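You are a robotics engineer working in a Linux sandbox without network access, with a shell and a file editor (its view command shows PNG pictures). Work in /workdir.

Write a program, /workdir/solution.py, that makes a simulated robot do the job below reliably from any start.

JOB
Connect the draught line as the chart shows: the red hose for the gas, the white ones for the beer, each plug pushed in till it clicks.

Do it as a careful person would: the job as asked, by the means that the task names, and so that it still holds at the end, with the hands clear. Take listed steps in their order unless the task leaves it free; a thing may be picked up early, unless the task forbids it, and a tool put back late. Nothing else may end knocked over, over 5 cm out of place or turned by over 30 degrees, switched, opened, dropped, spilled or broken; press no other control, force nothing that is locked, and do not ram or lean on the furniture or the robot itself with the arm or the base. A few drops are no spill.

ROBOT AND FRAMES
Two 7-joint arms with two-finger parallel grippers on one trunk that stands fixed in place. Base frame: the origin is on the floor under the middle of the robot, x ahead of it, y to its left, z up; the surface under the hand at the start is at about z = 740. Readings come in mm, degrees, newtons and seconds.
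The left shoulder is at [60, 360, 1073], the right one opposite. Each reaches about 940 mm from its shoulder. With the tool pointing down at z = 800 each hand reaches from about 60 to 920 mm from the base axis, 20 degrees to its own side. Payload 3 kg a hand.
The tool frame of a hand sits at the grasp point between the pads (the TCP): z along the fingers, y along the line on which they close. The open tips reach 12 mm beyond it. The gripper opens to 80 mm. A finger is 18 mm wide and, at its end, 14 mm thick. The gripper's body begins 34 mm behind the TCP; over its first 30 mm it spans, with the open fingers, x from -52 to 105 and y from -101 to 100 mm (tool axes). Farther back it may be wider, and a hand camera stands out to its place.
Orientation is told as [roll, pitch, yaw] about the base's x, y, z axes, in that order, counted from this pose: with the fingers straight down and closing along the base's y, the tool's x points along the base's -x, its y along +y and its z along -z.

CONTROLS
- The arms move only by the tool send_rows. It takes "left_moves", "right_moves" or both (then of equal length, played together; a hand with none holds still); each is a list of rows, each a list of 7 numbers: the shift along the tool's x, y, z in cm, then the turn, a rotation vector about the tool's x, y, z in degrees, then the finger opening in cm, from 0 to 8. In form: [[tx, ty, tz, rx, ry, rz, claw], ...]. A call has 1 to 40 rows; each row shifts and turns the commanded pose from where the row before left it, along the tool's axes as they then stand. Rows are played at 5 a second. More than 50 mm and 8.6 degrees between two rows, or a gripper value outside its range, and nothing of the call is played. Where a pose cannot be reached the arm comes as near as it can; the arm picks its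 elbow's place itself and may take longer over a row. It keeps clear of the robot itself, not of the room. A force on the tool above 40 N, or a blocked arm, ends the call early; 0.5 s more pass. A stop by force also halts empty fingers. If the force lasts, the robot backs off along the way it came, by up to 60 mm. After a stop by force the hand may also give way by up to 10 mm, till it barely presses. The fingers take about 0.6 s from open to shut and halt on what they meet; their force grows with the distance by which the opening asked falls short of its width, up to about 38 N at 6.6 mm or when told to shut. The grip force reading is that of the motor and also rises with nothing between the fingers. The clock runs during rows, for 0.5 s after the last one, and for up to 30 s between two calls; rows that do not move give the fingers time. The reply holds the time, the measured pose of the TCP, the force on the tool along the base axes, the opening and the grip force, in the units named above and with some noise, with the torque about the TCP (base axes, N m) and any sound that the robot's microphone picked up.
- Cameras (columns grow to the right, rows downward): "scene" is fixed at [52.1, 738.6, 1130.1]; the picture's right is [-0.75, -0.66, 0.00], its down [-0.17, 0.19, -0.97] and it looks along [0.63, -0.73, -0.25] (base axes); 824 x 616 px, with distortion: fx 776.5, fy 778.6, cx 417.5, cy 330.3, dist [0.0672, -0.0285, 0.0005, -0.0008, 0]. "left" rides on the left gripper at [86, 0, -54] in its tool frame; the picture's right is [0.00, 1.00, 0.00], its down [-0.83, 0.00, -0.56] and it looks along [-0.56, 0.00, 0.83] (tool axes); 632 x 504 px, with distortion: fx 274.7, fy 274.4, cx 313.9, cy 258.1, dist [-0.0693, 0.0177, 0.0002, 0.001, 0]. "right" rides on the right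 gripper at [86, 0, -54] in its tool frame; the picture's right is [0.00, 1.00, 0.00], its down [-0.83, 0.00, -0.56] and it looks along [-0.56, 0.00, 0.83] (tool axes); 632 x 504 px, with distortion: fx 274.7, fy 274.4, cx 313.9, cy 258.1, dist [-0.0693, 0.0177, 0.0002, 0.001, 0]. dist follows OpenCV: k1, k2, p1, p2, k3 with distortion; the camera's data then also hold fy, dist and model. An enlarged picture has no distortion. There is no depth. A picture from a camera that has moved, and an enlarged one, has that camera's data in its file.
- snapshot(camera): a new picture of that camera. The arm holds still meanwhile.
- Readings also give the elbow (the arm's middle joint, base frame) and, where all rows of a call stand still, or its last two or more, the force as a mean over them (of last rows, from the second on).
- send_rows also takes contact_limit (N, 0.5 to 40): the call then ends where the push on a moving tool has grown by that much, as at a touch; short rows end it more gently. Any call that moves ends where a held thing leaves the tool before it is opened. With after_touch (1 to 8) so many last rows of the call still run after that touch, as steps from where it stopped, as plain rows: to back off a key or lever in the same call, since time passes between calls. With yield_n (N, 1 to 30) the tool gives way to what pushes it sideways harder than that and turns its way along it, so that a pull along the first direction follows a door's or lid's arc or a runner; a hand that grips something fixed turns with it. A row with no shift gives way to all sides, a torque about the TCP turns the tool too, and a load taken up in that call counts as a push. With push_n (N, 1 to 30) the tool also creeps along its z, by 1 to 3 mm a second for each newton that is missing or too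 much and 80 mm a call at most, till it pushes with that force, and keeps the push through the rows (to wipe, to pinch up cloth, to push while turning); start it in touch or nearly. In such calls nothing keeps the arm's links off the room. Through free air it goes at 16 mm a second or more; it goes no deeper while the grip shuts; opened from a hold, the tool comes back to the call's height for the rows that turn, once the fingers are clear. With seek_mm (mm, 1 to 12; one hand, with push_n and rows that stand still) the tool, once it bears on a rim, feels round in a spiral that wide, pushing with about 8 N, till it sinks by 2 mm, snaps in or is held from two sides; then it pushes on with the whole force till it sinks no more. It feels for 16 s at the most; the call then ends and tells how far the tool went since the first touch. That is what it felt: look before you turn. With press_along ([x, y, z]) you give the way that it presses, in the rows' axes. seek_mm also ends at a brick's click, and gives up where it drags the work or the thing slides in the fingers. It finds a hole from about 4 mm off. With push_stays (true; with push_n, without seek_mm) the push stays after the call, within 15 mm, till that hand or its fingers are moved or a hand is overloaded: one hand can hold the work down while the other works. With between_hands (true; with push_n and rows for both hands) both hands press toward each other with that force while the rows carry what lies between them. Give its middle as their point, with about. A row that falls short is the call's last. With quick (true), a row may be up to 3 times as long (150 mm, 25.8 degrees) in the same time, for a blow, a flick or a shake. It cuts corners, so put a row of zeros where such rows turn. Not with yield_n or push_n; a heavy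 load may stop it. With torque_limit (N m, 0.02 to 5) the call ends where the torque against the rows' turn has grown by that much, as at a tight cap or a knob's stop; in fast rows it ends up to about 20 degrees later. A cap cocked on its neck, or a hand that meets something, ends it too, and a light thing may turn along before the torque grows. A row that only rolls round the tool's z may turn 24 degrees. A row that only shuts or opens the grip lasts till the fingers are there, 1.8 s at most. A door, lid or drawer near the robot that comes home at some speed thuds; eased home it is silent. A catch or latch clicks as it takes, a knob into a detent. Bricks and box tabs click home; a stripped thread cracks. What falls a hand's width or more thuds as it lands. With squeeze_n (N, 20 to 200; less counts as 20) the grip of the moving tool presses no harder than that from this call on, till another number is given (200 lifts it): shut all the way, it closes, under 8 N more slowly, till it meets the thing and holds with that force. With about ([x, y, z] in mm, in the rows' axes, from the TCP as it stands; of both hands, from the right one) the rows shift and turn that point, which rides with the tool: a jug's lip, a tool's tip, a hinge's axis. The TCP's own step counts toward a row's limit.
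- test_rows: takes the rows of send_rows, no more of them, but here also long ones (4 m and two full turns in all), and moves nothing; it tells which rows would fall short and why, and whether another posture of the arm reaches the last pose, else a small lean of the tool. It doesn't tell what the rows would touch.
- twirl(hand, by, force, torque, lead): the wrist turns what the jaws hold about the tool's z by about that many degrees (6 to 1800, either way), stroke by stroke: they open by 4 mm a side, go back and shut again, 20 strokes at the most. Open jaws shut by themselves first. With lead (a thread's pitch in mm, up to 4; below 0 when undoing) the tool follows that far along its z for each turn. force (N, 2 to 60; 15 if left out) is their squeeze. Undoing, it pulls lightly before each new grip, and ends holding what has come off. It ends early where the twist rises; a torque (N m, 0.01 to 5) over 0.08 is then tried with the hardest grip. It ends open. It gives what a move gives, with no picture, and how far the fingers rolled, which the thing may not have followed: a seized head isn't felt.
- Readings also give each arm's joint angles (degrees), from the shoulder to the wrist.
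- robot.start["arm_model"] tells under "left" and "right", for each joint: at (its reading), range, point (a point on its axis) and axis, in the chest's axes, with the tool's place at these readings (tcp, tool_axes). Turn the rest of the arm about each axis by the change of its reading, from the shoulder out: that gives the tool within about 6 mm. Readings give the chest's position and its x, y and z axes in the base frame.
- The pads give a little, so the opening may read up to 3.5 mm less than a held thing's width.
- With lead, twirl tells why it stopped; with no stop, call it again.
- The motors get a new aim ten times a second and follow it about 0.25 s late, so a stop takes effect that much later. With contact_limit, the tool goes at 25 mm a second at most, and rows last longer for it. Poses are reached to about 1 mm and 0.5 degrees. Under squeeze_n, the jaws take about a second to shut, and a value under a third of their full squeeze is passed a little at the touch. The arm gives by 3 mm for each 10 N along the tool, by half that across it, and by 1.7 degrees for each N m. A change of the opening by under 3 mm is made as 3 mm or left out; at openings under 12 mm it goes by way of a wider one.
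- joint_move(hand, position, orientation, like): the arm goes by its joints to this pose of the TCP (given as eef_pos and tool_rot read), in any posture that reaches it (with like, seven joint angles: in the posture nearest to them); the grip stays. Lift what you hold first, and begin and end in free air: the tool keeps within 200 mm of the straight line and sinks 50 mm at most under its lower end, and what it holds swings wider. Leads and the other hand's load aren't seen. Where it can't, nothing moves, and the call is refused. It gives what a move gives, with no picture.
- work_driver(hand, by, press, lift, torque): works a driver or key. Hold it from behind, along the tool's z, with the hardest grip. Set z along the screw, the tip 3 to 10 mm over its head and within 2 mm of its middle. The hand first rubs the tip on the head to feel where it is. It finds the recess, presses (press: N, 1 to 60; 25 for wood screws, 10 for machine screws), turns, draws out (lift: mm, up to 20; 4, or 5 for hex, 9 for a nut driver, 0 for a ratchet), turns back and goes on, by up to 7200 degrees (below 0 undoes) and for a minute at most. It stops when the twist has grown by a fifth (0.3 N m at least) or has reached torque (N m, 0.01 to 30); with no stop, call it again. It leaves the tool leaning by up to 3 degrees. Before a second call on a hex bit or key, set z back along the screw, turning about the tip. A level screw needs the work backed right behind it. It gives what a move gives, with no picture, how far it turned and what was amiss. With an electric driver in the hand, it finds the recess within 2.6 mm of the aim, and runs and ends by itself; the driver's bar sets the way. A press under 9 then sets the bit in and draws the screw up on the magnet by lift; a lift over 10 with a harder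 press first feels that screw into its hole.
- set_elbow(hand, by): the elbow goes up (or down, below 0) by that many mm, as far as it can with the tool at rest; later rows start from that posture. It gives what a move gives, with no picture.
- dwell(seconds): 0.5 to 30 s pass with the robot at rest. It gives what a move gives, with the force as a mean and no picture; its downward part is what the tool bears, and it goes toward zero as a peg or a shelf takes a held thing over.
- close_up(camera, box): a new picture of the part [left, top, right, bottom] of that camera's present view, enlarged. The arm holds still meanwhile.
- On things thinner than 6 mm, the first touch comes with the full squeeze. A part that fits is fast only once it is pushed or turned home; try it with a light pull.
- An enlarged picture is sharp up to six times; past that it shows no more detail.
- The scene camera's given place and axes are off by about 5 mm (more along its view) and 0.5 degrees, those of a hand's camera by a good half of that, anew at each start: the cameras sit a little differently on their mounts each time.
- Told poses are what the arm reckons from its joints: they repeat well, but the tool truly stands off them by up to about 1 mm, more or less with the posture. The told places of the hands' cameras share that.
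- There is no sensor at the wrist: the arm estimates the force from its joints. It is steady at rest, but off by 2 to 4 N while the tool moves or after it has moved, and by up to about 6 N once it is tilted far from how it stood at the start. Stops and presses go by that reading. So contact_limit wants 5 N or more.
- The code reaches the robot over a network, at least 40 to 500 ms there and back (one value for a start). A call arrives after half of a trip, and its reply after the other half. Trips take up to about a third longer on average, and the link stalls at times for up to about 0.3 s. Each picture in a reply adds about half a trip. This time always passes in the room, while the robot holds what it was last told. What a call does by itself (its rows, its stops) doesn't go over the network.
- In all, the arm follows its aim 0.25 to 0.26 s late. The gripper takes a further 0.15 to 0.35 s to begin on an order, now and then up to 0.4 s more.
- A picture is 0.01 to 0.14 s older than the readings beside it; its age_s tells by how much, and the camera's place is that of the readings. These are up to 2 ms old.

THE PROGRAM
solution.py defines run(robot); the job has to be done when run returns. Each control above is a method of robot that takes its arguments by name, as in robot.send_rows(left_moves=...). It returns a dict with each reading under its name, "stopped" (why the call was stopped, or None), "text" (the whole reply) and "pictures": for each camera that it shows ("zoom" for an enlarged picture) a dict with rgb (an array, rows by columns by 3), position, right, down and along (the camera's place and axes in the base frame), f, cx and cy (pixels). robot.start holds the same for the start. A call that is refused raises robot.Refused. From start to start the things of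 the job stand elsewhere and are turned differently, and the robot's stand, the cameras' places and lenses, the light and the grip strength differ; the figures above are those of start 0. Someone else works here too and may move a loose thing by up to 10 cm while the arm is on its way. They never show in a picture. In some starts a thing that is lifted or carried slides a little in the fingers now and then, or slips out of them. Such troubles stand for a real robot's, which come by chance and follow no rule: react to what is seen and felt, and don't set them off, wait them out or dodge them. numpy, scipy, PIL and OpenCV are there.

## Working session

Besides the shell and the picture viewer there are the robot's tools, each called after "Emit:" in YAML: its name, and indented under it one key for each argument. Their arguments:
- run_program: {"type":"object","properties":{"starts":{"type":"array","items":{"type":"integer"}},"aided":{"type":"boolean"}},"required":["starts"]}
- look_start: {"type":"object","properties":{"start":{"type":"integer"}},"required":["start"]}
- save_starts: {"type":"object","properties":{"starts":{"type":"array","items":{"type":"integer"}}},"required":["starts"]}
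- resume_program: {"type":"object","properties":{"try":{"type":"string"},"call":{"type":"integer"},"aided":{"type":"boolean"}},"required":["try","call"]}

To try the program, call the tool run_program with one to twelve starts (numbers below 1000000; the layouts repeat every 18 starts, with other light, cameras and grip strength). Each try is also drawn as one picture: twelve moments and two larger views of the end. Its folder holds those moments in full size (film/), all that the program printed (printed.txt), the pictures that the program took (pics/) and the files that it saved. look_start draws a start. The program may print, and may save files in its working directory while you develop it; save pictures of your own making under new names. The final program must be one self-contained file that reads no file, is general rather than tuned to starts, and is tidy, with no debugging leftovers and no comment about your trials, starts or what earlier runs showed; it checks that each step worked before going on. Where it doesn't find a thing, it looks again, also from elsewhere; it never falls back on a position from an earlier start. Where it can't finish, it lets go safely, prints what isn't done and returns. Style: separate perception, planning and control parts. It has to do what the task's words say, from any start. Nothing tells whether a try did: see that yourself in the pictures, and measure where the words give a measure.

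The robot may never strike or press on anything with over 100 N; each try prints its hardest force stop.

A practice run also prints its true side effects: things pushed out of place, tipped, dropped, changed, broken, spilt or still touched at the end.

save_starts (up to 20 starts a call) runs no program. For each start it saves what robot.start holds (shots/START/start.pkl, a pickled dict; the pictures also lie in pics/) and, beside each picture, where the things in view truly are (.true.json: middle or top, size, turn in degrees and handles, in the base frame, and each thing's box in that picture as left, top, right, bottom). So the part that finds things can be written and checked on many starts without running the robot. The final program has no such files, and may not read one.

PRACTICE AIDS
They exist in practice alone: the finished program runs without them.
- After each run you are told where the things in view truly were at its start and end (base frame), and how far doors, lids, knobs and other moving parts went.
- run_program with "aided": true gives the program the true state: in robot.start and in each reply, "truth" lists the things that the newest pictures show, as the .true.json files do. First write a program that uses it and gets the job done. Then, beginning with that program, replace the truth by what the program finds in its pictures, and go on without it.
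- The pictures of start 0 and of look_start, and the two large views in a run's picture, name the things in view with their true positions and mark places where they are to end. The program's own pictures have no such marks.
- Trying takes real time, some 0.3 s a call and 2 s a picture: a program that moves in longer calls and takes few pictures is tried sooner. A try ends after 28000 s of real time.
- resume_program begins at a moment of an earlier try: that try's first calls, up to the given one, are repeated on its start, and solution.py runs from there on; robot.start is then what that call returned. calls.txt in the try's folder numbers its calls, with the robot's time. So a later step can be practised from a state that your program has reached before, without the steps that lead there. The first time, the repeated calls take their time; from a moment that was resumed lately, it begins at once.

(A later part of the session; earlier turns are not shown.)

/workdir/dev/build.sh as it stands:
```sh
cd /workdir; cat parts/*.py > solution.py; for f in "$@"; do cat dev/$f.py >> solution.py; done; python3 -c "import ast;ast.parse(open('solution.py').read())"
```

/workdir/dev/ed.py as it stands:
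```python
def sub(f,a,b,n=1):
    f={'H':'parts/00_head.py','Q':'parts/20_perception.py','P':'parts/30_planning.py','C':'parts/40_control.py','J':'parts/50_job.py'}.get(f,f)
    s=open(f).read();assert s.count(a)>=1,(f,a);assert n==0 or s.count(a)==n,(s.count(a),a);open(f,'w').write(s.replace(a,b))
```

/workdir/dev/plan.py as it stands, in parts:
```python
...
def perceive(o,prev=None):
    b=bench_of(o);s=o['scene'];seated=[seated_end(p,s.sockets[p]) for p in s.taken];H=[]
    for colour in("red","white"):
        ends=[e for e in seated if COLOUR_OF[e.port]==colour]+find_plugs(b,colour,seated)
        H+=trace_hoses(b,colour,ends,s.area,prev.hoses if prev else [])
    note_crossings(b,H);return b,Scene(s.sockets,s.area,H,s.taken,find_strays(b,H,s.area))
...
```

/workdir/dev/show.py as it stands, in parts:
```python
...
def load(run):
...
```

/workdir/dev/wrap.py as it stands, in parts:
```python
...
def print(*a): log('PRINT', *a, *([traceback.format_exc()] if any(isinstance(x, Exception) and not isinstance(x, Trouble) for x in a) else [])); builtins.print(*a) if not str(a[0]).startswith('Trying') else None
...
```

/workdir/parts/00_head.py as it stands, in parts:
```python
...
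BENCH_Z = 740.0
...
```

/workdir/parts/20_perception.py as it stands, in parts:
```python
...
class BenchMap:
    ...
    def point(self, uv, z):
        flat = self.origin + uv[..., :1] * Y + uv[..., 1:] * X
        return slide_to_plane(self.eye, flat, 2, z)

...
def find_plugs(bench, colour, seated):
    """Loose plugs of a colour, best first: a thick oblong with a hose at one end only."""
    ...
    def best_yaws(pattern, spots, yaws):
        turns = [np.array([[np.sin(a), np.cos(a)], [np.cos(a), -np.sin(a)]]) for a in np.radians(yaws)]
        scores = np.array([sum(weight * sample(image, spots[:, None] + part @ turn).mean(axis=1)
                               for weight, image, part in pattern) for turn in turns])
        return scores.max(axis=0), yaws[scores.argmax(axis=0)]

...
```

View /workdir/view/m.png

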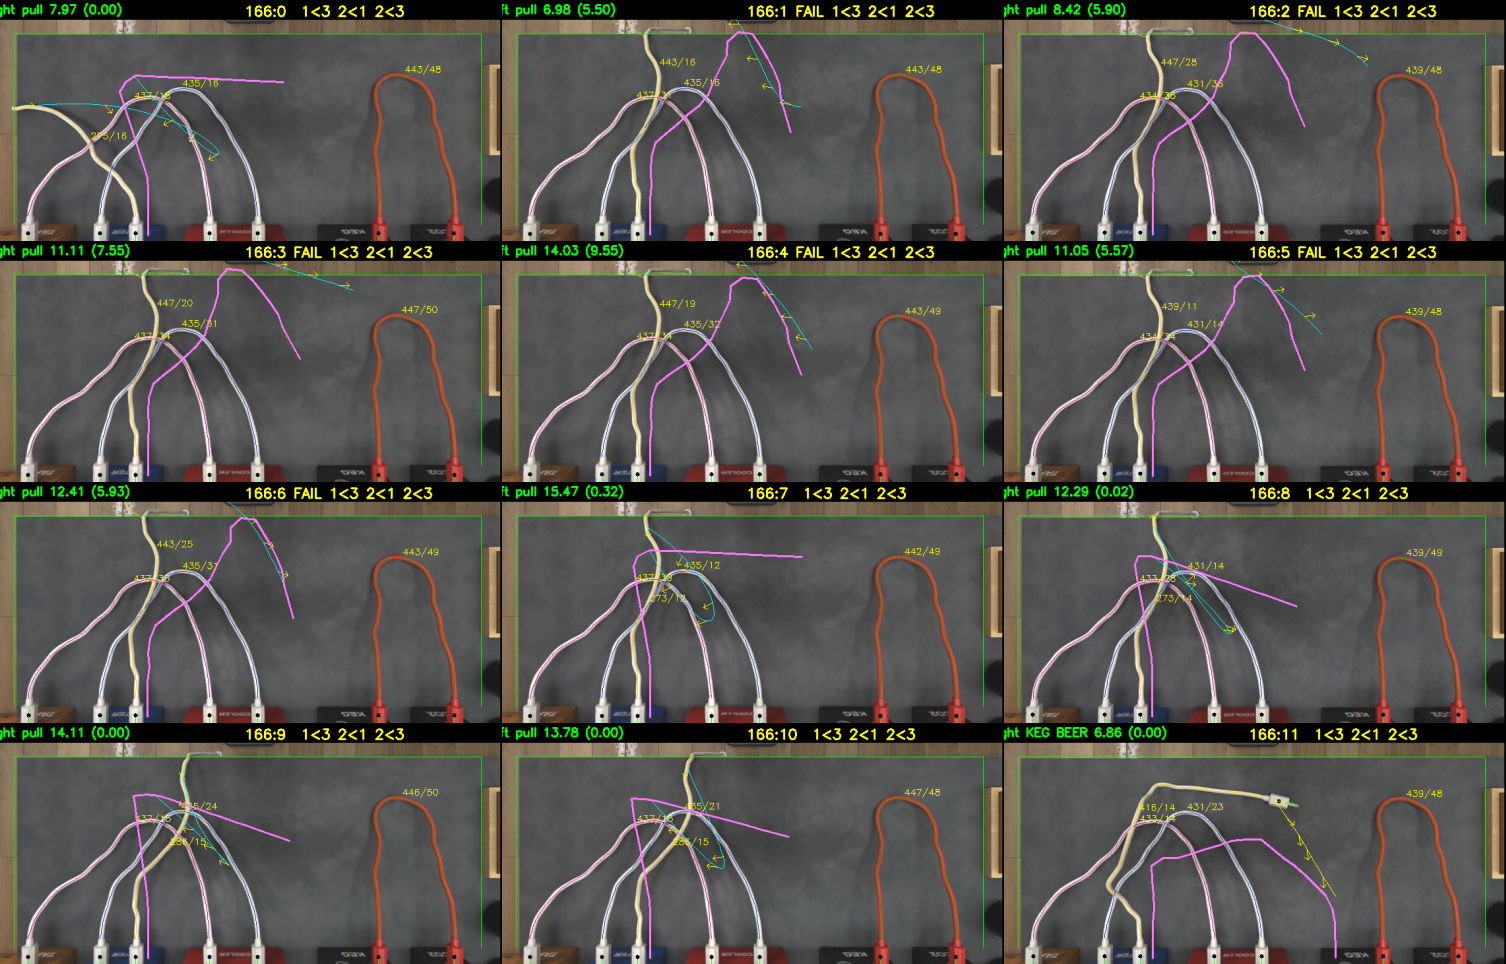

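```bash
cd /workdir; sed -n 225,595p parts/20_perception.py
```

```text
def colour_maps(image, reach):
    """How white and how red each pixel is (0 to 1), in an image that is scaled to the mat's grey."""
    darkest = image.min(axis=2)
    ground = cv2.morphologyEx(cv2.blur(darkest, (3, 3)), cv2.MORPH_OPEN, np.ones((reach, reach), np.uint8))
    ground = np.clip(cv2.blur(ground, (reach, reach)), 0.6, 1.3)
    white = ramp(darkest / ground, 1.3, 1.7) * ramp(darkest / (image.max(axis=2) + 1e-3), 0.6, 0.72)
    red = ramp(image[..., 0] / (image[..., 1:].max(axis=2) + 0.1), 1.45, 1.95)
    return {"white": white, "red": red}


class BenchMap:
    """The bench in front of the appliances at 1 mm a pixel, from pictures that share one viewpoint."""
    LEVEL = BENCH_Z + 5
    DEPTH = 400

    def __init__(self, tiles, face_x, y_range):
        self.eye = tiles[0].position
        self.face_x = face_x
        self.origin = np.array([face_x - self.DEPTH, y_range[0], self.LEVEL])
        size = (int(y_range[1] - y_range[0]), self.DEPTH + 40)
        total, weight = 0.0, 1e-6
        for tile in tiles:
            image = tile.rectify(self.origin, Y, X, size)
            inside = ndimage.binary_erosion(image.any(axis=2), iterations=2)
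            mat = np.median(image[150:self.DEPTH - 20][inside[150:self.DEPTH - 20]], axis=0)
            share = ndimage.distance_transform_edt(inside)[..., None] ** 2
            total, weight = total + share * image / mat, weight + share
        self.image = np.float32(total / weight)
        self.shown = colour_maps(self.image, 31)
        self.maps = {colour: shown.copy() for colour, shown in self.shown.items()}
        for shown in self.maps.values():
            shown[self.DEPTH + 1:] = 0

    def pixel(self, points):
        return (slide_to_plane(self.eye, np.asarray(points), 2, self.LEVEL) - self.origin)[..., 1::-1]

    def point(self, uv, z):
        flat = self.origin + uv[..., :1] * Y + uv[..., 1:] * X
        return slide_to_plane(self.eye, flat, 2, z)

    def free_area(self):
        """(front x, right y, left y) of the bare mat; edges or other things bound it."""
        image = cv2.blur(self.image, (3, 3))
        grey = (image.min(axis=2) > 0.8 * image.max(axis=2)) & (image[..., 1] > 0.5)
        free = (grey | (ndimage.maximum_filter(self.maps["red"], 7) > 0.5))[:self.DEPTH - 5]
        middle = free.shape[1] // 2

        def run_out(share, limit):
            stops = np.flatnonzero(ndimage.median_filter(share, 5) < limit)
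            return stops[0] if len(stops) else len(share)
        front = len(free) - run_out(free[::-1, middle - 250:middle + 250].mean(axis=1), 0.7)
        share = free[front + 5:].mean(axis=0)
        right, left = middle - run_out(share[middle::-1], 0.6), middle + run_out(share[middle:], 0.8)
        return self.origin[0] + front, self.origin[1] + right, self.origin[1] + left

    def holds_plug(self, end, colour):
        """Whether a plug of that colour stands out of the socket, hard by the face."""
        body = end.centre + np.array([[u, v, 6.0] for u in (-10, -5, 0, 5) for v in (-4, 0, 4)])
        return sample(self.shown[colour], self.pixel(body)).mean() > 0.6

    def evidence(self, colour):
        """The map of one colour, undecided where a hose of the other one may hide it."""
        other = self.maps["red" if colour == "white" else "white"]
        return np.maximum(self.maps[colour], 0.62 * ndimage.maximum_filter(other, 3))


def grid(us, vs):
    return np.array(list(itertools.product(us, vs)), float)


def find_plugs(bench, colour, seated):
    """Loose plugs of a colour, best first: a thick oblong with a hose at one end only."""
    own, shown = bench.maps[colour], bench.evidence(colour)
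    body = grid(range(-10, 11, 4), range(-6, 7, 3))
    beside = np.r_[grid(range(-12, 13, 4), (-12.5, 12.5)), grid((-18, -22, 18, 22), (-8, 8))]
    behind, ahead = grid((-19, -23, -27, -31, -35, -39), (0,)), grid((35, 38, 41), (0,))
    shape = ((1.0, shown, body), (-0.6, own, beside), (0.15, shown, behind), (-0.1, own, ahead))
    edges = ((1.0, shown, np.r_[grid(range(-12, 13, 3), (-7, 7)), grid((-12, 12), (-5, -6, 5, 6))]),
             (-1.0, own, np.r_[grid(range(-12, 13, 3), (-10, 10)), grid((-15.5, 15.5), (-6.5, -7.5, 6.5, 7.5))]))

    def best_yaws(pattern, spots, yaws):
        turns = [np.array([[np.sin(a), np.cos(a)], [np.cos(a), -np.sin(a)]]) for a in np.radians(yaws)]
        scores = np.array([sum(weight * sample(image, spots[:, None] + part @ turn).mean(axis=1)
                               for weight, image, part in pattern) for turn in turns])
        return scores.max(axis=0), yaws[scores.argmax(axis=0)]

    spots = np.argwhere(cv2.blur(own, (11, 11))[::2, ::2] > 0.55)[:, ::-1] * 2.0
    scores, yaws = best_yaws(shape, spots, np.arange(0, 360, 7.5))
    taken = [bench.pixel(point) for end in seated for point in (end.centre, end.tail)]
    plugs = []
    for i in np.argsort(-scores):
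        if scores[i] < 0.82 or len(plugs) == 8:
            break
        if all(np.linalg.norm(spots[i] - t) > 15 for t in taken):
            near = spots[i] + grid(range(-5, 6), range(-5, 6))
            fits, turns = best_yaws(edges, near, yaws[i] + np.arange(-10, 11, 2.0))
            spot, yaw = near[fits.argmax()], turns[fits.argmax()]
            forward, backward = (best_yaws(shape, spot[None], yaw + np.array([turn]))[0][0] for turn in (0, 180))
            plugs.append(End(bench.point(spot, BENCH_Z + PLUG_RADIUS), wrap(yaw + 180 * (backward > forward)),
                             doubt=1.0 - float(ramp(scores[i], 0.85, 1.03)), two_way=abs(forward - backward) < 0.12))
            taken += [spots[i], bench.pixel(plugs[-1].tail + 6 * heading(plugs[-1].yaw))]
    return plugs


def follow(shown, start, angle, goals, outside):
    """Beam search along a hose in the map.

    `goals` are (pixel, angle) at which it may end. Returns {goal index: [(cost, pixels)]};
    the index None stands for running off the mat or up an appliance.
    """
    step = 4.0
    turns = np.radians(np.arange(-21, 22, 3.5))
    place, angle, cost = start[None], np.array([angle]), np.zeros(1)
    history, arrivals = [], {}
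    for n in range(1, int(1.2 * HOSE_LENGTH / step)):
        parent = np.repeat(np.arange(len(place)), len(turns))
        turn = np.tile(turns, len(place))
        angle = angle[parent] + turn
        ahead = np.c_[np.cos(angle), np.sin(angle)]
        across = ahead[:, ::-1] * [-1, 1]
        place = place[parent] + step * ahead
        far_left, left, middle, right, far_right = (sample(shown, place + k * across) for k in (-5, -1.8, 0, 1.8, 5))
        cost = (cost[parent] + 3.0 * (1 - (left + middle + right) / 3) ** 2
                + 0.15 * np.minimum(far_left, far_right) + (4.0 if n > 2 else 1.0) * turn ** 2)
        order = np.argsort(cost)
        order = order[cost[order] < min(cost[order[0]] + 14, 45)]
        if not len(order):
            break
        cell = np.round(np.c_[place[order] / 1.3, angle[order] / 0.12]).astype(int) @ [1 << 24, 1 << 12, 1]
        order = order[np.sort(np.unique(cell, return_index=True)[1])]
        region = np.round(place[order] / 8).astype(int) @ [1 << 12, 1]
        by_region = np.argsort(region, kind="stable")
        rank = np.arange(len(order)) - np.searchsorted(region[by_region], region[by_region])
        order = order[np.sort(by_region[rank < 20])][:400]
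        place, angle, cost = place[order], angle[order], cost[order]
        history.append((place, parent[order]))
        for k, (goal, goal_angle) in enumerate(goals):
            total = cost + ((place - goal) ** 2).sum(axis=1) / 8 + 8 * (1 - np.cos(angle - goal_angle))
            i = total.argmin()
            if total[i] - cost[i] < 6:
                arrivals.setdefault(k, []).append((total[i], n, i))
        off = np.flatnonzero(outside(place))
        if len(off):
            arrivals.setdefault(None, []).append((cost[off[0]], n, off[0]))

    def path(n, i):
        pixels = []
        for places, parents in history[n - 1::-1]:
            pixels.append(places[i])
            i = parents[i]
        return np.array(pixels + [start])[::-1]
    return {k: [(c, path(n, i)) for c, n, i in found] for k, found in arrivals.items()}


def lift_trace(bench, pixels, first, last):
    """The trace in space: a loose hose lies on the bench, and a stiff one slopes down from a socket."""
    s = arc_lengths(pixels)
    z = np.full(len(s), BENCH_Z + HOSE_RADIUS)
    for end, distance in ((first, s), (last, s[-1] - s)):
        if end:
            reach = DROOP if end.port else 50.0
            rise = end.centre[2] - BENCH_Z - HOSE_RADIUS
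            z = np.maximum(z, BENCH_Z + HOSE_RADIUS + rise * np.cos(np.pi / 2 * ramp(distance, 0, reach)) ** 2)
    return bench.point(pixels, z)


def pairings(joins, most):
    """Every choice among `joins`, {link: its plugs}, that uses no plug twice and at most so many in all."""
    yield ()
    joins = list(joins.items())
    for k, (link, plugs) in enumerate(joins):
        if len(plugs) <= most:
            for more in pairings({other: its for other, its in joins[k + 1:] if not its & plugs}, most - len(plugs)):
                yield (link,) + more


def trace_hoses(bench, colour, plugs, area, known):
    """Join the plugs into hoses that are smooth, of the right length and cover what is seen.

    `known` are the hoses of the last look: plugs that have not moved likely keep their mates.
    """
    front, right, _ = area
    shown = bench.evidence(colour)
    two_way = [k for k, plug in enumerate(plugs) if plug.two_way]
    ends = plugs + [replace(plugs[k], yaw=wrap(plugs[k].yaw + 180)) for k in two_way]
    plug_of = list(range(len(plugs))) + two_way
    goals = []
    for end in ends:
        tail, centre = bench.pixel([end.tail, end.centre])
        goals.append((tail, np.arctan2(*(centre - tail)[::-1])))

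    def outside(uv):
        x, y = bench.origin[0] + uv[:, 1], bench.origin[1] + uv[:, 0]
        return (y < right - 2) | (x < front - 2) | (x > bench.face_x - 1)

    def unmoved(end):
        return next((k for k, hose in enumerate(known) for old in hose.ends if old and hose.colour == colour
                     and np.linalg.norm(old.centre - end.centre) < 6 and abs(wrap(old.yaw - end.yaw)) < 20), None)

    links = {}
    for i, (tail, angle) in enumerate(goals):
        for j, found in follow(shown, tail, angle + np.pi, goals, outside).items():
            if j is not None and plug_of[j] == plug_of[i]:
                continue
            key = (i, j) if j is None or i < j else (j, i)
            for cost, pixels in found:
                points = lift_trace(bench, pixels, ends[i], None if j is None else ends[j])
                excess = arc_lengths(points)[-1] - HOSE_LENGTH
                if outside(pixels).all():
                    continue
                if j is None:
                    cost += 14 + max(excess, 0) / 4 - 0.02 * len(pixels)
                else:
                    cost += min((excess / 9) ** 2, abs(excess) / 3, 12 if outside(pixels).sum() > 5 else np.inf)
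                    if ends[i].port and ends[j].port:
                        cost += -4 if MATE_OF[ends[i].port] == ends[j].port else 8
                    elif unmoved(ends[i]) is not None and unmoved(ends[j]) is not None:
                        former = [known[unmoved(ends[k])] for k in (i, j)]
                        trust = 2 + 0.5 * min(16, *(hose.certainty for hose in former))
                        cost += -trust if former[0] is former[1] else trust
                if cost < links.get(key, (np.inf,))[0]:
                    links[key] = (cost, pixels, points if key[0] == i else points[::-1])

    marks = np.argwhere(ndimage.binary_erosion(bench.maps[colour] > 0.6)[::2, ::2])[:, ::-1] * 2.0
    for end in ends:
        axis = bench.pixel(end.centre + np.outer(np.arange(-20, 31, 5), heading(end.yaw)))
        marks = marks[cKDTree(axis).query(marks)[0] > 11]
    covers = {key: cKDTree(link[1]).query(marks)[0] < 4.5 for key, link in links.items()}
    joins = {key: {plug_of[k] for k in key if k is not None} for key in links}

    def total(choice):
        used = {k for key in choice for k in joins[key]}
        turned = sum(k is not None and k >= len(plugs) for key in choice for k in key)
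        times = np.sum([covers[key] for key in choice], axis=0)
        return (sum(links[key][0] for key in choice) - 0.12 * (times > 0).sum() + 0.03 * (times > 1).sum()
                + 2 * turned + sum(25 * (1 - plug.doubt) for k, plug in enumerate(plugs) if k not in used))

    most = list(COLOUR_OF.values()).count(colour)
    ranked = sorted(((total(choice), choice) for choice in pairings(joins, most)), key=lambda r: r[0])
    lowest, best = ranked[0]
    return [Hose(colour, (ends[i], None if j is None else ends[j]), links[i, j][2],
                 next(cost for cost, c in ranked if (i, j) not in c) - lowest) for i, j in best]


def centre_line(bench, hose):
    """Pixels along the middle of a hose and its plugs, 1 mm apart."""
    first, last = ([end.centre + PLUG_HALF * heading(end.yaw)] if end else [] for end in hose.ends)
    pixels = bench.pixel([*first, *hose.points, *last])
    return along_curve(pixels, np.arange(0, arc_lengths(pixels)[-1], 1.0))


def roughness(bench, pixels):
    """How much the colour changes along a line; where hoses cross, the upper one is the smoother."""
    across = np.gradient(pixels, axis=0)[:, ::-1] * [1, -1]
    shades = [np.mean([sample(bench.image[..., c], pixels + k * across) for k in (-1, 0, 1)], axis=0) for c in range(3)]
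    return np.abs(np.diff(np.log(np.add(shades, 0.1)))).sum()


def note_crossings(bench, hoses):
    """Find out what lies on top wherever a hose crosses another one or itself."""
    lines = {hose: centre_line(bench, hose) for hose in hoses}
    for first, second in itertools.combinations_with_replacement(hoses, 2):
        ours, theirs = lines[first], lines[second]
        if first is second:
            ours, theirs = ours[:len(ours) // 2 - 15], ours[len(ours) // 2 + 15:]
        if min(len(ours), len(theirs)) < 2:
            continue
        gaps = cKDTree(theirs).query(ours)[0]
        for (stretch,) in ndimage.find_objects(ndimage.label(gaps < 7)[0]):
            crossing = theirs[cKDTree(ours[stretch]).query(theirs)[0] < 7]
            if gaps[stretch].min() > 2 or min(len(ours[stretch]), len(crossing)) < 2:
                continue
            first_on_top = roughness(bench, ours[stretch]) < roughness(bench, crossing)
            if first is not second:
                lower, upper = (second, first) if first_on_top else (first, second)
                lower.beneath[upper] += 1
            elif first.ends[int(first_on_top)]:
                first.ends[int(first_on_top)].pinned = True


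def find_strays(bench, hoses, area):
    """Points of hose or plug on the bench that belong to no trace."""
    seen = ndimage.binary_erosion(np.maximum(*bench.maps.values()) > 0.6)
    pixels = np.argwhere(seen[::3, ::3])[:, ::-1] * 3.0
    for hose in hoses:
        pixels = pixels[cKDTree(centre_line(bench, hose)).query(pixels)[0] > 18]
    points = bench.point(pixels, BENCH_Z + HOSE_RADIUS)
    front, right, left = area
    return points[(points[:, 0] > front + 5) & (points[:, 0] < bench.face_x - 20)
                  & (points[:, 1] > right + 5) & (points[:, 1] < left - 8)]


# --- From close by ---

def close_map(view, colour):
    """How white or how red each pixel of a close view is, on a scale on which shade is a mere offset."""
    image = np.log(cv2.GaussianBlur(view.rgb, (0, 0), 1.0).astype(np.float32) + 6)
    return image[..., 0] - image[..., 1:].max(axis=2) if colour == "red" else image.min(axis=2)


def stands_out(image, inside, outside):
    """How clearly (0 to 1) the pixels `inside` stand out from those `outside`."""
    return np.tanh(np.maximum(sample(image, inside) - sample(image, outside), 0) / 0.22)


def find_stretch(view, colour, place, yaw, search=14.0):
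    """How far to the left of `place` a stretch of hose with that yaw runs, and how clearly (0 to 1)."""
    image, shifts = close_map(view, colour), np.arange(-search, search + 0.1, 1.0)
    points = place + np.outer(np.linspace(-9, 9, 7), heading(yaw)) + shifts[:, None, None] * heading(yaw + 90)
    scores = np.min([stands_out(image, view.project(points + side * 1.5), view.project(points + side * 8))
                     for side in (heading(yaw + 90), heading(yaw - 90))], axis=0).mean(axis=1)
    best = np.argmax(ndimage.uniform_filter1d(scores, 3) - np.abs(shifts) / 100)
    return shifts[best], scores[best]


def plug_outline(view, centre, yaw, pitch, roll):
    """Points on the outline of a lying plug's body in a view, and steps of 1 mm outward from them.

    The rear end is left out, as it is in its own shade, unless it hides all the rest.
    """
    corner = np.radians(roll + 22.5 + 45.0 * np.arange(8))[:, None]
    ahead, left, up = Rotation.from_euler("ZY", [yaw, -pitch], degrees=True).as_matrix().T
    rim = PLUG_RADIUS / np.cos(np.pi / 8) * (np.cos(corner) * left + np.sin(corner) * up)
    corners = view.project(centre + np.r_[rim + PLUG_HALF * ahead, rim - PLUG_HALF * ahead])
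    first = cv2.convexHull(np.float32(corners), returnPoints=False)[:, 0]
    second = np.roll(first, -1)
    lit = (first < 8) | (second < 8) | (first >= 8).all()
    start, edge = corners[first[lit]], corners[second[lit]] - corners[first[lit]]
    length = np.linalg.norm(edge, axis=1)
    at = np.linspace(0, length.sum(), 90, endpoint=False)
    k = np.searchsorted(np.cumsum(length), at, side="right")
    direction = edge[k] / length[k, None]
    points = start[k] + (at - np.cumsum(length)[k] + length[k])[:, None] * direction
    return points, direction[:, ::-1] * [1, -1] * view.focal[0] / ((centre - view.position) @ view.axes[2])


def fit_plug(views, colour, guess, search):
    """Fit a plug's outline to close views, from a guess that is within `search` mm.

    Returns the plug and the weakest contrast (0 to 1) along its outline in a view.
    """
    maps = [close_map(view, colour) for view in views]
    in_space = len(views) > 1
    frame = np.array([heading(guess.yaw), heading(guess.yaw + 90), Z * in_space])

    def contrasts(p, widths):
        out = []
        for view, image in zip(views, maps):
            points, outward = plug_outline(view, guess.centre + p[:3] @ frame, guess.yaw + p[3], *p[4:] * in_space)
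            steps = np.multiply.outer(widths, outward)
            out.append(stands_out(image, points - steps, points + steps).mean())
        return np.array(out)

    def cost(p, widths):
        return 0.0002 * p[2] ** 2 + 0.00003 * p[4] ** 2 - contrasts(p, widths).mean()

    def refined(p):
        for widths, size in (((1.0, 2.0, 3.0), 2.0), ((0.4, 0.9), 0.6)):
            simplex = np.r_[[p], p + size * np.diag([1, 1, 0.5, 3, 2, 4])]
            fit = optimize.minimize(cost, p, args=(widths,), method="Nelder-Mead",
                                    options=dict(initial_simplex=simplex, xatol=0.1, fatol=1e-4))
            p = fit.x
        return fit

    offsets = np.arange(-search, search + 0.1, 2.0)
    rough = min((np.r_[u, v, np.zeros(4)] for u in offsets for v in offsets), key=lambda p: cost(p, (1.5, 3.0)))
    rolls = (0, 15, 30) if in_space else (0,)
    p = min((refined(np.r_[rough[:5], roll]) for roll in rolls), key=lambda fit: fit.fun).x
    return End(guess.centre + p[:3] @ frame, guess.yaw + p[3], pitch=p[4]), contrasts(p, (1.0, 2.0)).min()
```

```bash
cd /workdir; export OMP_NUM_THREADS=1; cat dev/t29.py; cat > /tmp/t.py <<'EOF'
import glob,pickle,numpy as np
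for f in sorted(glob.glob('runs/0[2-5]*/rec.pkl')):
    try: R=pickle.load(open(f,'rb'))['rec']
    except Exception as e: continue
    k=0;out=[]
    for r in R:
        if r[0]=='scene':
            s=r[1]
            for h in s['hoses']:
                for e in h[1]:
                    if e:
                        c=e['centre'];i=min(c[0]-s['area'][0],c[1]-s['area'][1])
                        if i<-5: out.append((k,int(i),round(e.get('doubt',0),1)))
            k+=1
    if out: print(f[5:-8],out[:12])
EOF
python /tmp/t.py
```

```text
# compare today's perception with the recorded one
__name__='x';exec(open('/workdir/dev/plan.py').read())
import glob
def sig(s): return sorted((h.colour,sorted((int(round(e.centre[0]/8)),int(round(e.centre[1]/8)),int(round(e.yaw/45))%8) for e in h.ends if e)) for h in s.hoses)
def same(a,b):
    def m(e,f): return (e is None and f is None) or (e and f and np.linalg.norm(e.centre-f.centre)<4 and abs(wrap(e.yaw-f.yaw))<20)
    return len(a.hoses)==len(b.hoses) and all(any(m(h.ends[0],g.ends[0]) and m(h.ends[1],g.ends[1]) or m(h.ends[0],g.ends[1]) and m(h.ends[1],g.ends[0]) for g in b.hoses) for h in a.hoses)
n=0;T=[]
for pat in sys.argv[1:]:
  for run in sorted(glob.glob('runs/'+pat)):
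    try: st,O=load(run)
    except Exception as e: continue
    for k,o in enumerate(O):
        t=time.time();b,sc=perceive(o,O[k-1]['scene'] if k else None);T.append(time.time()-t);n+=1
        if not same(sc,o['scene']) or len(sc.strays)>10: print(run[5:]+':%d'%k,'same' if same(sc,o['scene']) else 'DIFF',len(o['scene'].strays),'->',len(sc.strays),flush=True)
print(n,np.percentile(T,[50,95,100]))
020_start37 [(2, -44, 0.3)]
021_start46 [(14, -22, 0.7), (27, -48, 0.7)]
027_start64 [(4, -21, 0.9), (17, -14, 0.2), (20, -14, 0.4), (23, -13, 0.4), (25, -47, 0.4), (28, -14, 0.4), (31, -14, 0.4)]
030_start900002 [(15, -25, 0.0)]
030_start900006 [(3, -48, 0.0)]
032_start900029 [(2, -25, 0.0), (2, -47, 0.3)]
033_start101 [(12, -18, 1.0), (13, -48, 0.3), (14, -16, 0.4), (15, -30, 0.0), (15, -18, 0.0), (20, -36, 0.4)]
048_start166 [(10, -17, 0.0), (11, -16, 0.0), (12, -16, 0.0), (13, -17, 0.0), (14, -17, 0.0), (15, -17, 0.0), (16, -16, 0.0), (17, -47, 0.3), (18, -48, 0.3), (19, -45, 0.3), (20, -48, 0.3), (21, -45, 0.3)]
049_start166 [(0, -45, 0.1)]
052_start166 [(0, -14, 0.0)]
053_start166 [(0, -45, 0.3)]
056_start166 [(1, -45, 0.4), (2, -45, 0.2), (3, -44, 0.7), (4, -44, 0.6), (5, -44, 0.5), (6, -44, 0.4)]
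```

```bash
cd /workdir; export OMP_NUM_THREADS=1; cat > /tmp/e1.py <<'EOF'
exec(open('/workdir/dev/ed.py').read())
sub('Q','''def find_plugs(bench, colour, seated):
    """Loose plugs of a colour, best first: a thick oblong with a hose at one end only."""
''','''def find_plugs(bench, colour, seated, area):
    """Loose plugs of a colour on the bench or at its edge, best first: a thick oblong with a hose at one end only."""
''')
sub('Q','''    scores, yaws = best_yaws(shape, spots, np.arange(0, 360, 7.5))
''','''    spots = spots[(bench.point(spots, BENCH_Z)[:, :2] + 30 > area[:2]).all(axis=1)]
    scores, yaws = best_yaws(shape, spots, np.arange(0, 360, 7.5))
''')
sub('J','find_plugs(bench, colour, seated)','find_plugs(bench, colour, seated, area)')
EOF
python /tmp/e1.py; sed -i 's/find_plugs(b,colour,seated)/find_plugs(b,colour,seated,s.area)/' dev/plan.py; grep -l "find_plugs(" dev/*.py; sh dev/build.sh wrap res; python dev/t29.py '056*' '033_start101' '021_start46'
```

```text
dev/mkrec.py
dev/plan.py
dev/t12.py
dev/t8.py
056_start166:1 DIFF 0 -> 0
056_start166:2 DIFF 0 -> 0
056_start166:3 DIFF 0 -> 0
056_start166:4 DIFF 0 -> 0
056_start166:5 DIFF 0 -> 0
056_start166:6 DIFF 0 -> 0
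033_start101:13 DIFF 0 -> 0
033_start101:15 DIFF 0 -> 0
033_start101:16 DIFF 195 -> 0
033_start101:17 DIFF 193 -> 0
033_start101:18 DIFF 187 -> 0
033_start101:19 DIFF 215 -> 23
033_start101:20 DIFF 216 -> 29
033_start101:21 DIFF 195 -> 0
033_start101:22 DIFF 195 -> 0
033_start101:23 DIFF 182 -> 0
033_start101:24 DIFF 219 -> 21
033_start101:25 DIFF 217 -> 30
021_start46:19 DIFF 0 -> 0
021_start46:20 DIFF 0 -> 0
021_start46:27 DIFF 0 -> 0
70 [1.4 2.2 3. ]
```

Emit:
resume_program:
  try: "048_start166"
  call: 831

```text
start 166: the program ran to its end; ended at 2248 s after 49 calls; force stops 0; side effects: none; picture: runs/057_start166/film.png
truly, at the start (base frame, mm): red hose middle [580.0, 205.0, 744.0]; hose plug middle [598.0, 72.0, 748.0], turned 23.0 degrees; hose plug middle [651.0, 91.0, 748.0], turned 23.0 degrees; white hose middle [484.0, 150.0, 744.0]; hose plug middle [457.0, 18.0, 748.0], turned 4.0 degrees; hose plug middle [513.0, 18.0, 748.0], turned 4.0 degrees; white hose middle [655.0, -266.0, 744.0]; hose plug middle [603.0, -156.0, 748.0], turned 36.0 degrees; hose plug middle [652.0, -128.0, 748.0], turned 38.0 degrees; white hose middle [506.0, -193.0, 744.0]; hose plug middle [447.0, -72.0, 748.0], turned 18.0 degrees; hose plug middle [501.0, -59.0, 748.0], turned 18.0 degrees; notched divider middle [515.0, 345.0, 780.0], turned 0.0 degrees; stubby bottle middle [647.0, 357.0, 824.0], turned -15.0 degrees; stubby bottle middle [647.0, 443.0, 824.0], turned -40.0 degrees; stubby bottle middle [733.0, 357.0, 824.0], turned -65.0 degrees
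truly, at the end (base frame, mm): red hose middle [551.0, 200.0, 770.0]; hose plug middle [679.0, 149.0, 792.0], turned -93.0 degrees; hose plug middle [679.0, 250.0, 792.0], turned -89.0 degrees; white hose middle [569.0, -39.0, 784.0]; hose plug middle [679.0, 101.0, 792.0], turned 147.0 degrees; hose plug middle [677.0, -176.0, 792.0], turned -90.0 degrees; white hose middle [567.0, -187.0, 768.0]; hose plug middle [679.0, -77.0, 792.0], turned -52.0 degrees; hose plug middle [679.0, -320.0, 792.0], turned -68.0 degrees; white hose middle [560.0, -119.0, 768.0]; hose plug middle [679.0, -13.0, 792.0], turned -61.0 degrees; hose plug middle [679.0, -224.0, 792.0], turned 17.0 degrees; thumb nut middle [462.0, 485.0, 747.0], turned -90.0 degrees; thumb nut middle [462.0, 430.0, 747.0], turned -90.0 degrees; notched divider middle [515.0, 345.0, 780.0], turned 0.0 degrees; locking peg middle [517.0, 446.0, 749.0], turned -90.0 degrees
All four lines are connected.
pI presses 0 cpu 9
```

```bash
cd /workdir; grep -n -i -E "heard" runs/057_start166/log.txt | cut -c1-250; grep -E "MOVE|PRINT" runs/057_start166/log.txt | cut -c1-170; cat runs/048_start166/printed.txt | cut -c1-200 | head -40; sed -n '745,835p' runs/048_start166/calls.txt | cut -c1-110 | awk 'NR%3==0'
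```

```text
40:   2228.7 r [672.2 101.3 800.1] [-0.1, -25.0, -0.3] F [-28.9, -8.2, 6.3] w 15.7 J [72, 64, -41, 84, 36, 27, 25] heard: snap
MOVE pull white right None link 12 [ 416.8 -159.7    0. ] cost 8.84 0.00 [ 459.9 -190.   -56. ]
MOVE insert white right KEG BEER link 21 [444.7  -5.4  80.5] cost 0.82 0.00 [612.2 100.9   0. ]
PRINT All four lines are connected.
Trying anew: the hose is not where it was
Trying anew: the hose is not where it was
Trying anew: the hose has caught on something or slipped
Trying anew: the hose has caught on something or slipped
Trying anew: the hose has caught on something or slipped
Trying anew: the hose has caught on something or slipped
Trying anew: the plug is not where it was
Trying anew: the plug is not where it was
Trying anew: the plug is not where it was
Trying anew: the plug is not where it was
Trying anew: the hose is not where it was
Trying anew: the hose is not where it was
Trying anew: the hose is not where it was
Trying anew: the fingers are 0 mm apart, not 6
Trying anew: the fingers are 0 mm apart, not 6
Trying anew: the fingers are 0 mm apart, not 6
Trying anew: the hose is not where it was
Trying anew: the hose is not where it was
Trying anew: the fingers are 0 mm apart, not 6
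Trying anew: the hose is not where it was
Trying anew: the fingers are 0 mm apart, not 6
Trying anew: the hose is not where it was
Trying anew: the hose is not where it was
Trying anew: the fingers are 0 mm apart, not 6
Trying anew: the hose is not where it was
Trying anew: no way to go on is in sight
Trying anew: the plug is not where it was
Connected, but a plug may not be all the way home: CO2 OUT to KEG GAS
Not done: KEG BEER to FILTER IN
747 1939.9 s send_rows
750 1952.0 s send_rows
753 1954.9 s close_up
756 1964.8 s close_up
759 1968.7 s send_rows
762 1972.5 s send_rows
765 1980.7 s send_rows
768 1986.9 s send_rows
771 1997.0 s send_rows
774 2008.6 s send_rows
777 2018.5 s send_rows
780 2025.2 s send_rows
783 2028.7 s close_up
786 2040.7 s send_rows
789 2049.2 s send_rows
792 2053.8 s close_up
795 2065.5 s send_rows
798 2066.9 s send_rows
801 2072.5 s send_rows
804 2076.4 s send_rows
807 2080.2 s send_rows
810 2092.3 s joint_move
813 2099.2 s joint_move
816 2101.3 s test_rows
819 2106.2 s send_rows
822 2110.1 s send_rows
825 2113.7 s send_rows
828 2124.9 s send_rows
831 2127.8 s close_up
834 2137.1 s close_up
```

```bash
cd /workdir; printf 'def run(robot):\n    robot.snapshot(camera="right")\n' > solution.py
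```

```text
(no output)
```

Emit:
resume_program:
  try: "048_start166"
  call: 831

```text
start 166: the program ran to its end; ended at 2128 s after 1 calls; force stops 0; side effects: none; picture: runs/058_start166/film.png
truly, at the start (base frame, mm): red hose middle [580.0, 205.0, 744.0]; hose plug middle [598.0, 72.0, 748.0], turned 23.0 degrees; hose plug middle [651.0, 91.0, 748.0], turned 23.0 degrees; white hose middle [484.0, 150.0, 744.0]; hose plug middle [457.0, 18.0, 748.0], turned 4.0 degrees; hose plug middle [513.0, 18.0, 748.0], turned 4.0 degrees; white hose middle [655.0, -266.0, 744.0]; hose plug middle [603.0, -156.0, 748.0], turned 36.0 degrees; hose plug middle [652.0, -128.0, 748.0], turned 38.0 degrees; white hose middle [506.0, -193.0, 744.0]; hose plug middle [447.0, -72.0, 748.0], turned 18.0 degrees; hose plug middle [501.0, -59.0, 748.0], turned 18.0 degrees; notched divider middle [515.0, 345.0, 780.0], turned 0.0 degrees; stubby bottle middle [647.0, 357.0, 824.0], turned -15.0 degrees; stubby bottle middle [647.0, 443.0, 824.0], turned -40.0 degrees; stubby bottle middle [733.0, 357.0, 824.0], turned -65.0 degrees
truly, at the end (base frame, mm): red hose middle [551.0, 200.0, 770.0]; hose plug middle [679.0, 149.0, 792.0], turned -93.0 degrees; hose plug middle [679.0, 250.0, 792.0], turned -89.0 degrees; white hose middle [469.0, -163.0, 734.0]; hose plug middle [374.0, -160.0, 554.0], turned -123.0 degrees; hose plug middle [677.0, -176.0, 792.0], turned -90.0 degrees; white hose middle [566.0, -188.0, 768.0]; hose plug middle [679.0, -77.0, 792.0], turned -51.0 degrees; hose plug middle [679.0, -320.0, 792.0], turned -68.0 degrees; white hose middle [560.0, -119.0, 768.0]; hose plug middle [679.0, -13.0, 792.0],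 turned -61.0 degrees; hose plug middle [679.0, -224.0, 792.0], turned 17.0 degrees; thumb nut middle [462.0, 485.0, 747.0], turned -90.0 degrees; thumb nut middle [462.0, 430.0, 747.0], turned -90.0 degrees; notched divider middle [515.0, 345.0, 780.0], turned 0.0 degrees; locking peg middle [517.0, 446.0, 749.0], turned -90.0 degrees
```

```bash
cd /workdir; awk '{print $1, $2, $4}' runs/048_start166/calls.txt | sed -n '437,1010p' | awk '{c=$3; gsub("send_rows","s",c); gsub("close_up","C",c); gsub("joint_move","j",c); gsub("test_rows","T",c); if (c=="C") printf " %s%s", c, $1; else printf "%s", c} END {print ""}' | fold -w 200; head -c 600 runs/048_start166/calls.txt
```

```text
 C437js C440Tsssssssssj C452 C453js C456Tssssssssssj C469 C470js C473Tssssssssssj C486 C487jjs C491Tssssssssssj C504 C505js C508Tsssssssssj C520 C521js C524Tsssssssssj C536 C537js C540Tsssssssssj C552
 C553jjssssssssj C565 C566jssssssssj C577 C578jssssssssj C589 C590jjssssssssj C602 C603jjssssssssj C615 C616js C619Tsssssssssj C631 C632jjs C636Tsssssssssj C648 C649jjs C653sj C656 C657js C660sj C663 
C664js C667sj C670 C671js C674sj C677 C678js C681ssj C685 C686js C689Tssssssssssssj C704 C705js C708s C710ss C713Tssssssssssssj C728 C729js C732ssj C736 C737js C740Tsssssssssj C752 C753js C756Tsssssss
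ssssssssssssssssj C782 C783jjs C787ssj C791 C792jjs C796Tssssssssssssj C811 C812js C815Tssssssssssssj C830 C831js C834Tssssssssssssj C849 C850jjs C854ssj C858 C859js C862ssj C866 C867jjs C871Tssssssss
ssssj C886 C887js C890ssj C894 C895jjs C899Tssssssssssssj C914 C915js C918ssj C922 C923jjs C927ssj C931 C932jjs C936Tssssssssssssj C951 C952jjs C956ssj C960 C961j C963 C964js C967sj
1 1.8 s joint_move
2 3.3 s joint_move
3 3.5 s snapshot
4 5.7 s joint_move
5 5.9 s snapshot
6 7.7 s joint_move
7 7.8 s snapshot
8 9.1 s joint_move
9 9.3 s snapshot
10 12.8 s joint_move
11 12.9 s snapshot
12 14.5 s joint_move
13 14.7 s snapshot
14 17.3 s joint_move
15 17.5 s snapshot
16 18.4 s send_rows
17 21.0 s joint_move
18 23.6 s joint_move
19 23.8 s snapshot
20 25.6 s joint_move
21 25.8 s snapshot
22 27.3 s joint_move
23 27.4 s snapshot
24 30.7 s joint_move
25 30.9 s snapshot
26 32.4 s joint_move
27 32.5 s snapshot
28 35.1 s joint_move
29 35.2 s snapshot
30 40.8 s send_rows
31 42.5 s joint_
```

```bash
cd /workdir; grep -l "heard:.*pop" runs/*/log.txt | head -20; grep -h -B2 -A1 "heard:.*pop" runs/*/log.txt | cut -c1-260 | head -50; grep -c "has caught" runs/04[347]*/log.txt | grep -v ":0"
```

```text
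runs/010_start11/log.txt
runs/011_start11/log.txt
runs/021_start46/log.txt
runs/033_start98/log.txt
   654.9 r [ 603.5 -124.8  871.4] [0.1, -0.9, -4.2] F [8.6, -0.3, -4.1] w 22.0 J [35, 23, -11, 118, 7, 37, 22] stops so far: 2, the hardest at 54 N stopped in row 5 (right hand): the force on the tool passed its limit at 54 N (the readings are from after the s
PRINT Trying anew: the carry was cut short
   656.2 r [ 609.5 -127.5  910. ] [0.3, -1.7, -4.5] F [-0.1, -1.2, 0.3] w 22.3 J [35, 20, -12, 118, 5, 40, 23] heard: pop stops so far: 3, the hardest at 54 N stopped in row 3 (right hand): the force on the tool passed its limit at 53 N (the readings are from 
   658.5 r [ 654.7  -37.4 1088.1] [-0.1, 7.9, 0.1] F [-0.2, -1.0, -0.5] w 22.3 J [27, 28, 0, 75, 3, 83, 26] stops so far: 3, the hardest at 54 N
--
   836.5 r [ 689.6 -171.   753.1] [0.0, -0.1, -13.9] F [-1.0, -0.4, 0.6] w 18.4 J [16, 46, 0, 99, 0, 34, 30] stops so far: 3, the hardest at 54 N
   838.1 r [ 689.5 -171.1  753.2] [0.0, -0.1, -13.9] F [-1.0, -0.5, 0.4] w 4.7 J [16, 46, 0, 99, 0, 34, 30] stops so far: 3, the hardest at 54 N
   842.6 r [ 534.2 -250.3  783. ] [-0.3, 0.0, -31.2] F [1.0, -0.7, -0.3] w 4.7 J [17, 23, -3, 138, 4, 18, 41] heard: pop stops so far: 3, the hardest at 54 N
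   844.5 r [ 534.8 -250.   767.3] [0.3, 0.1, -31.7] F [-0.6, 0.2, 1.9] w 4.7 J [16, 26, -2, 137, 5, 16, 40] stops so far: 3, the hardest at 54 N stopped in row 3 (right hand): the force on the tool changed by as much as was asked; the commanded pose now lies o
--
   471.6 r [571.3 -36.6 756.1] [0.0, 0.0, 72.8] F [1.3, -1.2, 1.5] w 4.7 J [24, 39, 7, 112, -10, 28, -33] stops so far: 1, the hardest at 40 N
   473.3 r [571.3 -36.7 756.1] [0.0, 0.0, 72.8] F [0.8, -1.3, 1.4] w 19.8 J [24, 39, 7, 112, -10, 28, -33] stops so far: 1, the hardest at 40 N
   475.6 r [578.6 -40.8 974.9] [-1.4, -0.1, 71.4] F [-1.0, -0.3, 1.6] w 19.8 J [20, 16, 11, 112, -5, 50, -35] heard: pop, thud stops so far: 2, the hardest at 46 N stopped in row 6 (right hand): the force on the tool passed its limit at 46 N (the readings are 
   477.2 r [579.6 -41.1 989. ] [-1.3, -0.1, 71.4] F [-1.0, -1.0, 1.2] w 19.8 J [20, 15, 12, 111, -5, 52, -36] stops so far: 2, the hardest at 46 N
--
   710.9 l [592.6 189.1 887. ] [2.2, -0.7, -90.7] F [9.3, 2.0, -5.4] w 13.0 J [25, 16, -7, 127, 3, 33, -75] stops so far: 4, the hardest at 46 N stopped in row 5 (left hand): the force on the tool passed its limit at 46 N (the readings are from after the stop)
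PRINT Trying anew: the hose has caught on something
   712.2 l [598.5 192.2 920.5] [3.1, -0.9, -90.4] F [-2.3, 1.6, 2.5] w 15.5 J [24, 13, -6, 126, 2, 37, -75] heard: pop stops so far: 5, the hardest at 46 N stopped in row 3 (left hand): the force on the tool passed its limit at 46 N (the readings are from afte
   715.8 l [ 650.5  -36.5 1090.2] [0.0, 8.1, -0.1] F [-0.9, -1.3, 1.2] w 15.5 J [33, 37, -1, 60, 5, 89, 31] stops so far: 5, the hardest at 46 N
--
PRINT Looking again: the left hand cannot get there
   629.7 l [657.1 241.3 972.7] [-4.0, 2.6, -5.5] F [8.1, 7.3, -17.8] w 21.4 J [6, 17, 3, 109, 3, 55, 2] stops so far: 5, the hardest at 62 N stopped in row 1 (left hand): the force on the tool passed its limit at 47 N (the readings are from after the stop); th
   631.2 l [ 651.7  133.4 1095.4] [-0.2, 8.1, 0.0] F [-0.6, 2.3, -1.9] w 20.5 J [20, 19, 0, 87, 3, 80, 19] heard: pop stops so far: 5, the hardest at 62 N
SCENE () [('r', [], 263, 44, False, []), ('w', [], 439, 51, True, [0]), ('w', [], 434, 44, True, [3]), ('w', [], 438, 44, True, [2])] strays 0
--
   932.6 r [603.5 -72.3 763.4] [0.0, -0.1, 154.1] F [-0.1, 0.4, 3.4] w 20.2 J [26, 39, 1, 110, -1, 29, -125] stops so far: 1, the hardest at 48 N stopped in row 5 (right hand): the force on the tool changed by as much as was asked; the commanded pose now lies 
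   935.9 r [602.8 -73.4 823.4] [0.1, -0.1, 154.1] F [-0.6, -2.6, -1.6] w 20.1 J [25, 32, 2, 112, -2, 35, -124] stops so far: 1, the hardest at 48 N
   939.9 r [604.  -73.  896.3] [-0.4, 0.0, 154.4] F [-2.7, -0.7, 1.1] w 80.0 J [24, 24, 3, 113, -2, 42, -125] heard: pop stops so far: 1, the hardest at 48 N stopped in row 5 (right hand): the force on the tool changed by as much as was asked; the commanded po
   942.0 r [602.9 -73.8 767.9] [-0.1, -0.1, 154.0] F [-1.7, -0.3, 0.5] w 80.0 J [24, 39, 3, 111, -4, 29, -123] stops so far: 1, the hardest at 48 N
runs/043_start102/log.txt:1
runs/043_start104/log.txt:1
runs/043_start105/log.txt:1
runs/043_start108/log.txt:1
runs/043_start109/log.txt:1
runs/043_start111/log.txt:1
runs/044_start155/log.txt:2
runs/047_start127/log.txt:2
runs/047_start129/log.txt:1
```

Emit:
resume_program:
  try: "048_start166"
  call: 783

```text
start 166: the program ran to its end; ended at 2029 s after 1 calls; force stops 0; side effects: none; picture: runs/059_start166/film.png
truly, at the start (base frame, mm): red hose middle [580.0, 205.0, 744.0]; hose plug middle [598.0, 72.0, 748.0], turned 23.0 degrees; hose plug middle [651.0, 91.0, 748.0], turned 23.0 degrees; white hose middle [484.0, 150.0, 744.0]; hose plug middle [457.0, 18.0, 748.0], turned 4.0 degrees; hose plug middle [513.0, 18.0, 748.0], turned 4.0 degrees; white hose middle [655.0, -266.0, 744.0]; hose plug middle [603.0, -156.0, 748.0], turned 36.0 degrees; hose plug middle [652.0, -128.0, 748.0], turned 38.0 degrees; white hose middle [506.0, -193.0, 744.0]; hose plug middle [447.0, -72.0, 748.0], turned 18.0 degrees; hose plug middle [501.0, -59.0, 748.0], turned 18.0 degrees; notched divider middle [515.0, 345.0, 780.0], turned 0.0 degrees; stubby bottle middle [647.0,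 357.0, 824.0], turned -15.0 degrees; stubby bottle middle [647.0, 443.0, 824.0], turned -40.0 degrees; stubby bottle middle [733.0, 357.0, 824.0], turned -65.0 degrees
truly, at the end (base frame, mm): red hose middle [551.0, 200.0, 770.0]; hose plug middle [679.0, 149.0, 792.0], turned -93.0 degrees; hose plug middle [679.0, 250.0, 792.0], turned -89.0 degrees; white hose middle [469.0, -165.0, 733.0]; hose plug middle [373.0, -172.0, 554.0], turned -123.0 degrees; hose plug middle [677.0, -176.0, 792.0], turned -90.0 degrees; white hose middle [566.0, -188.0, 768.0]; hose plug middle [679.0, -77.0, 792.0], turned -51.0 degrees; hose plug middle [679.0, -320.0, 792.0], turned -68.0 degrees; white hose middle [560.0, -119.0, 768.0]; hose plug middle [679.0, -13.0, 792.0], turned -61.0 degrees; hose plug middle [679.0, -224.0, 792.0], turned 17.0 degrees; thumb nut middle [462.0, 485.0, 747.0], turned -90.0 degrees; thumb nut middle [462.0, 430.0, 747.0], turned -90.0 degrees; notched divider middle [515.0, 345.0, 780.0], turned 0.0 degrees; locking peg middle [517.0, 446.0, 749.0], turned -90.0 degrees
```

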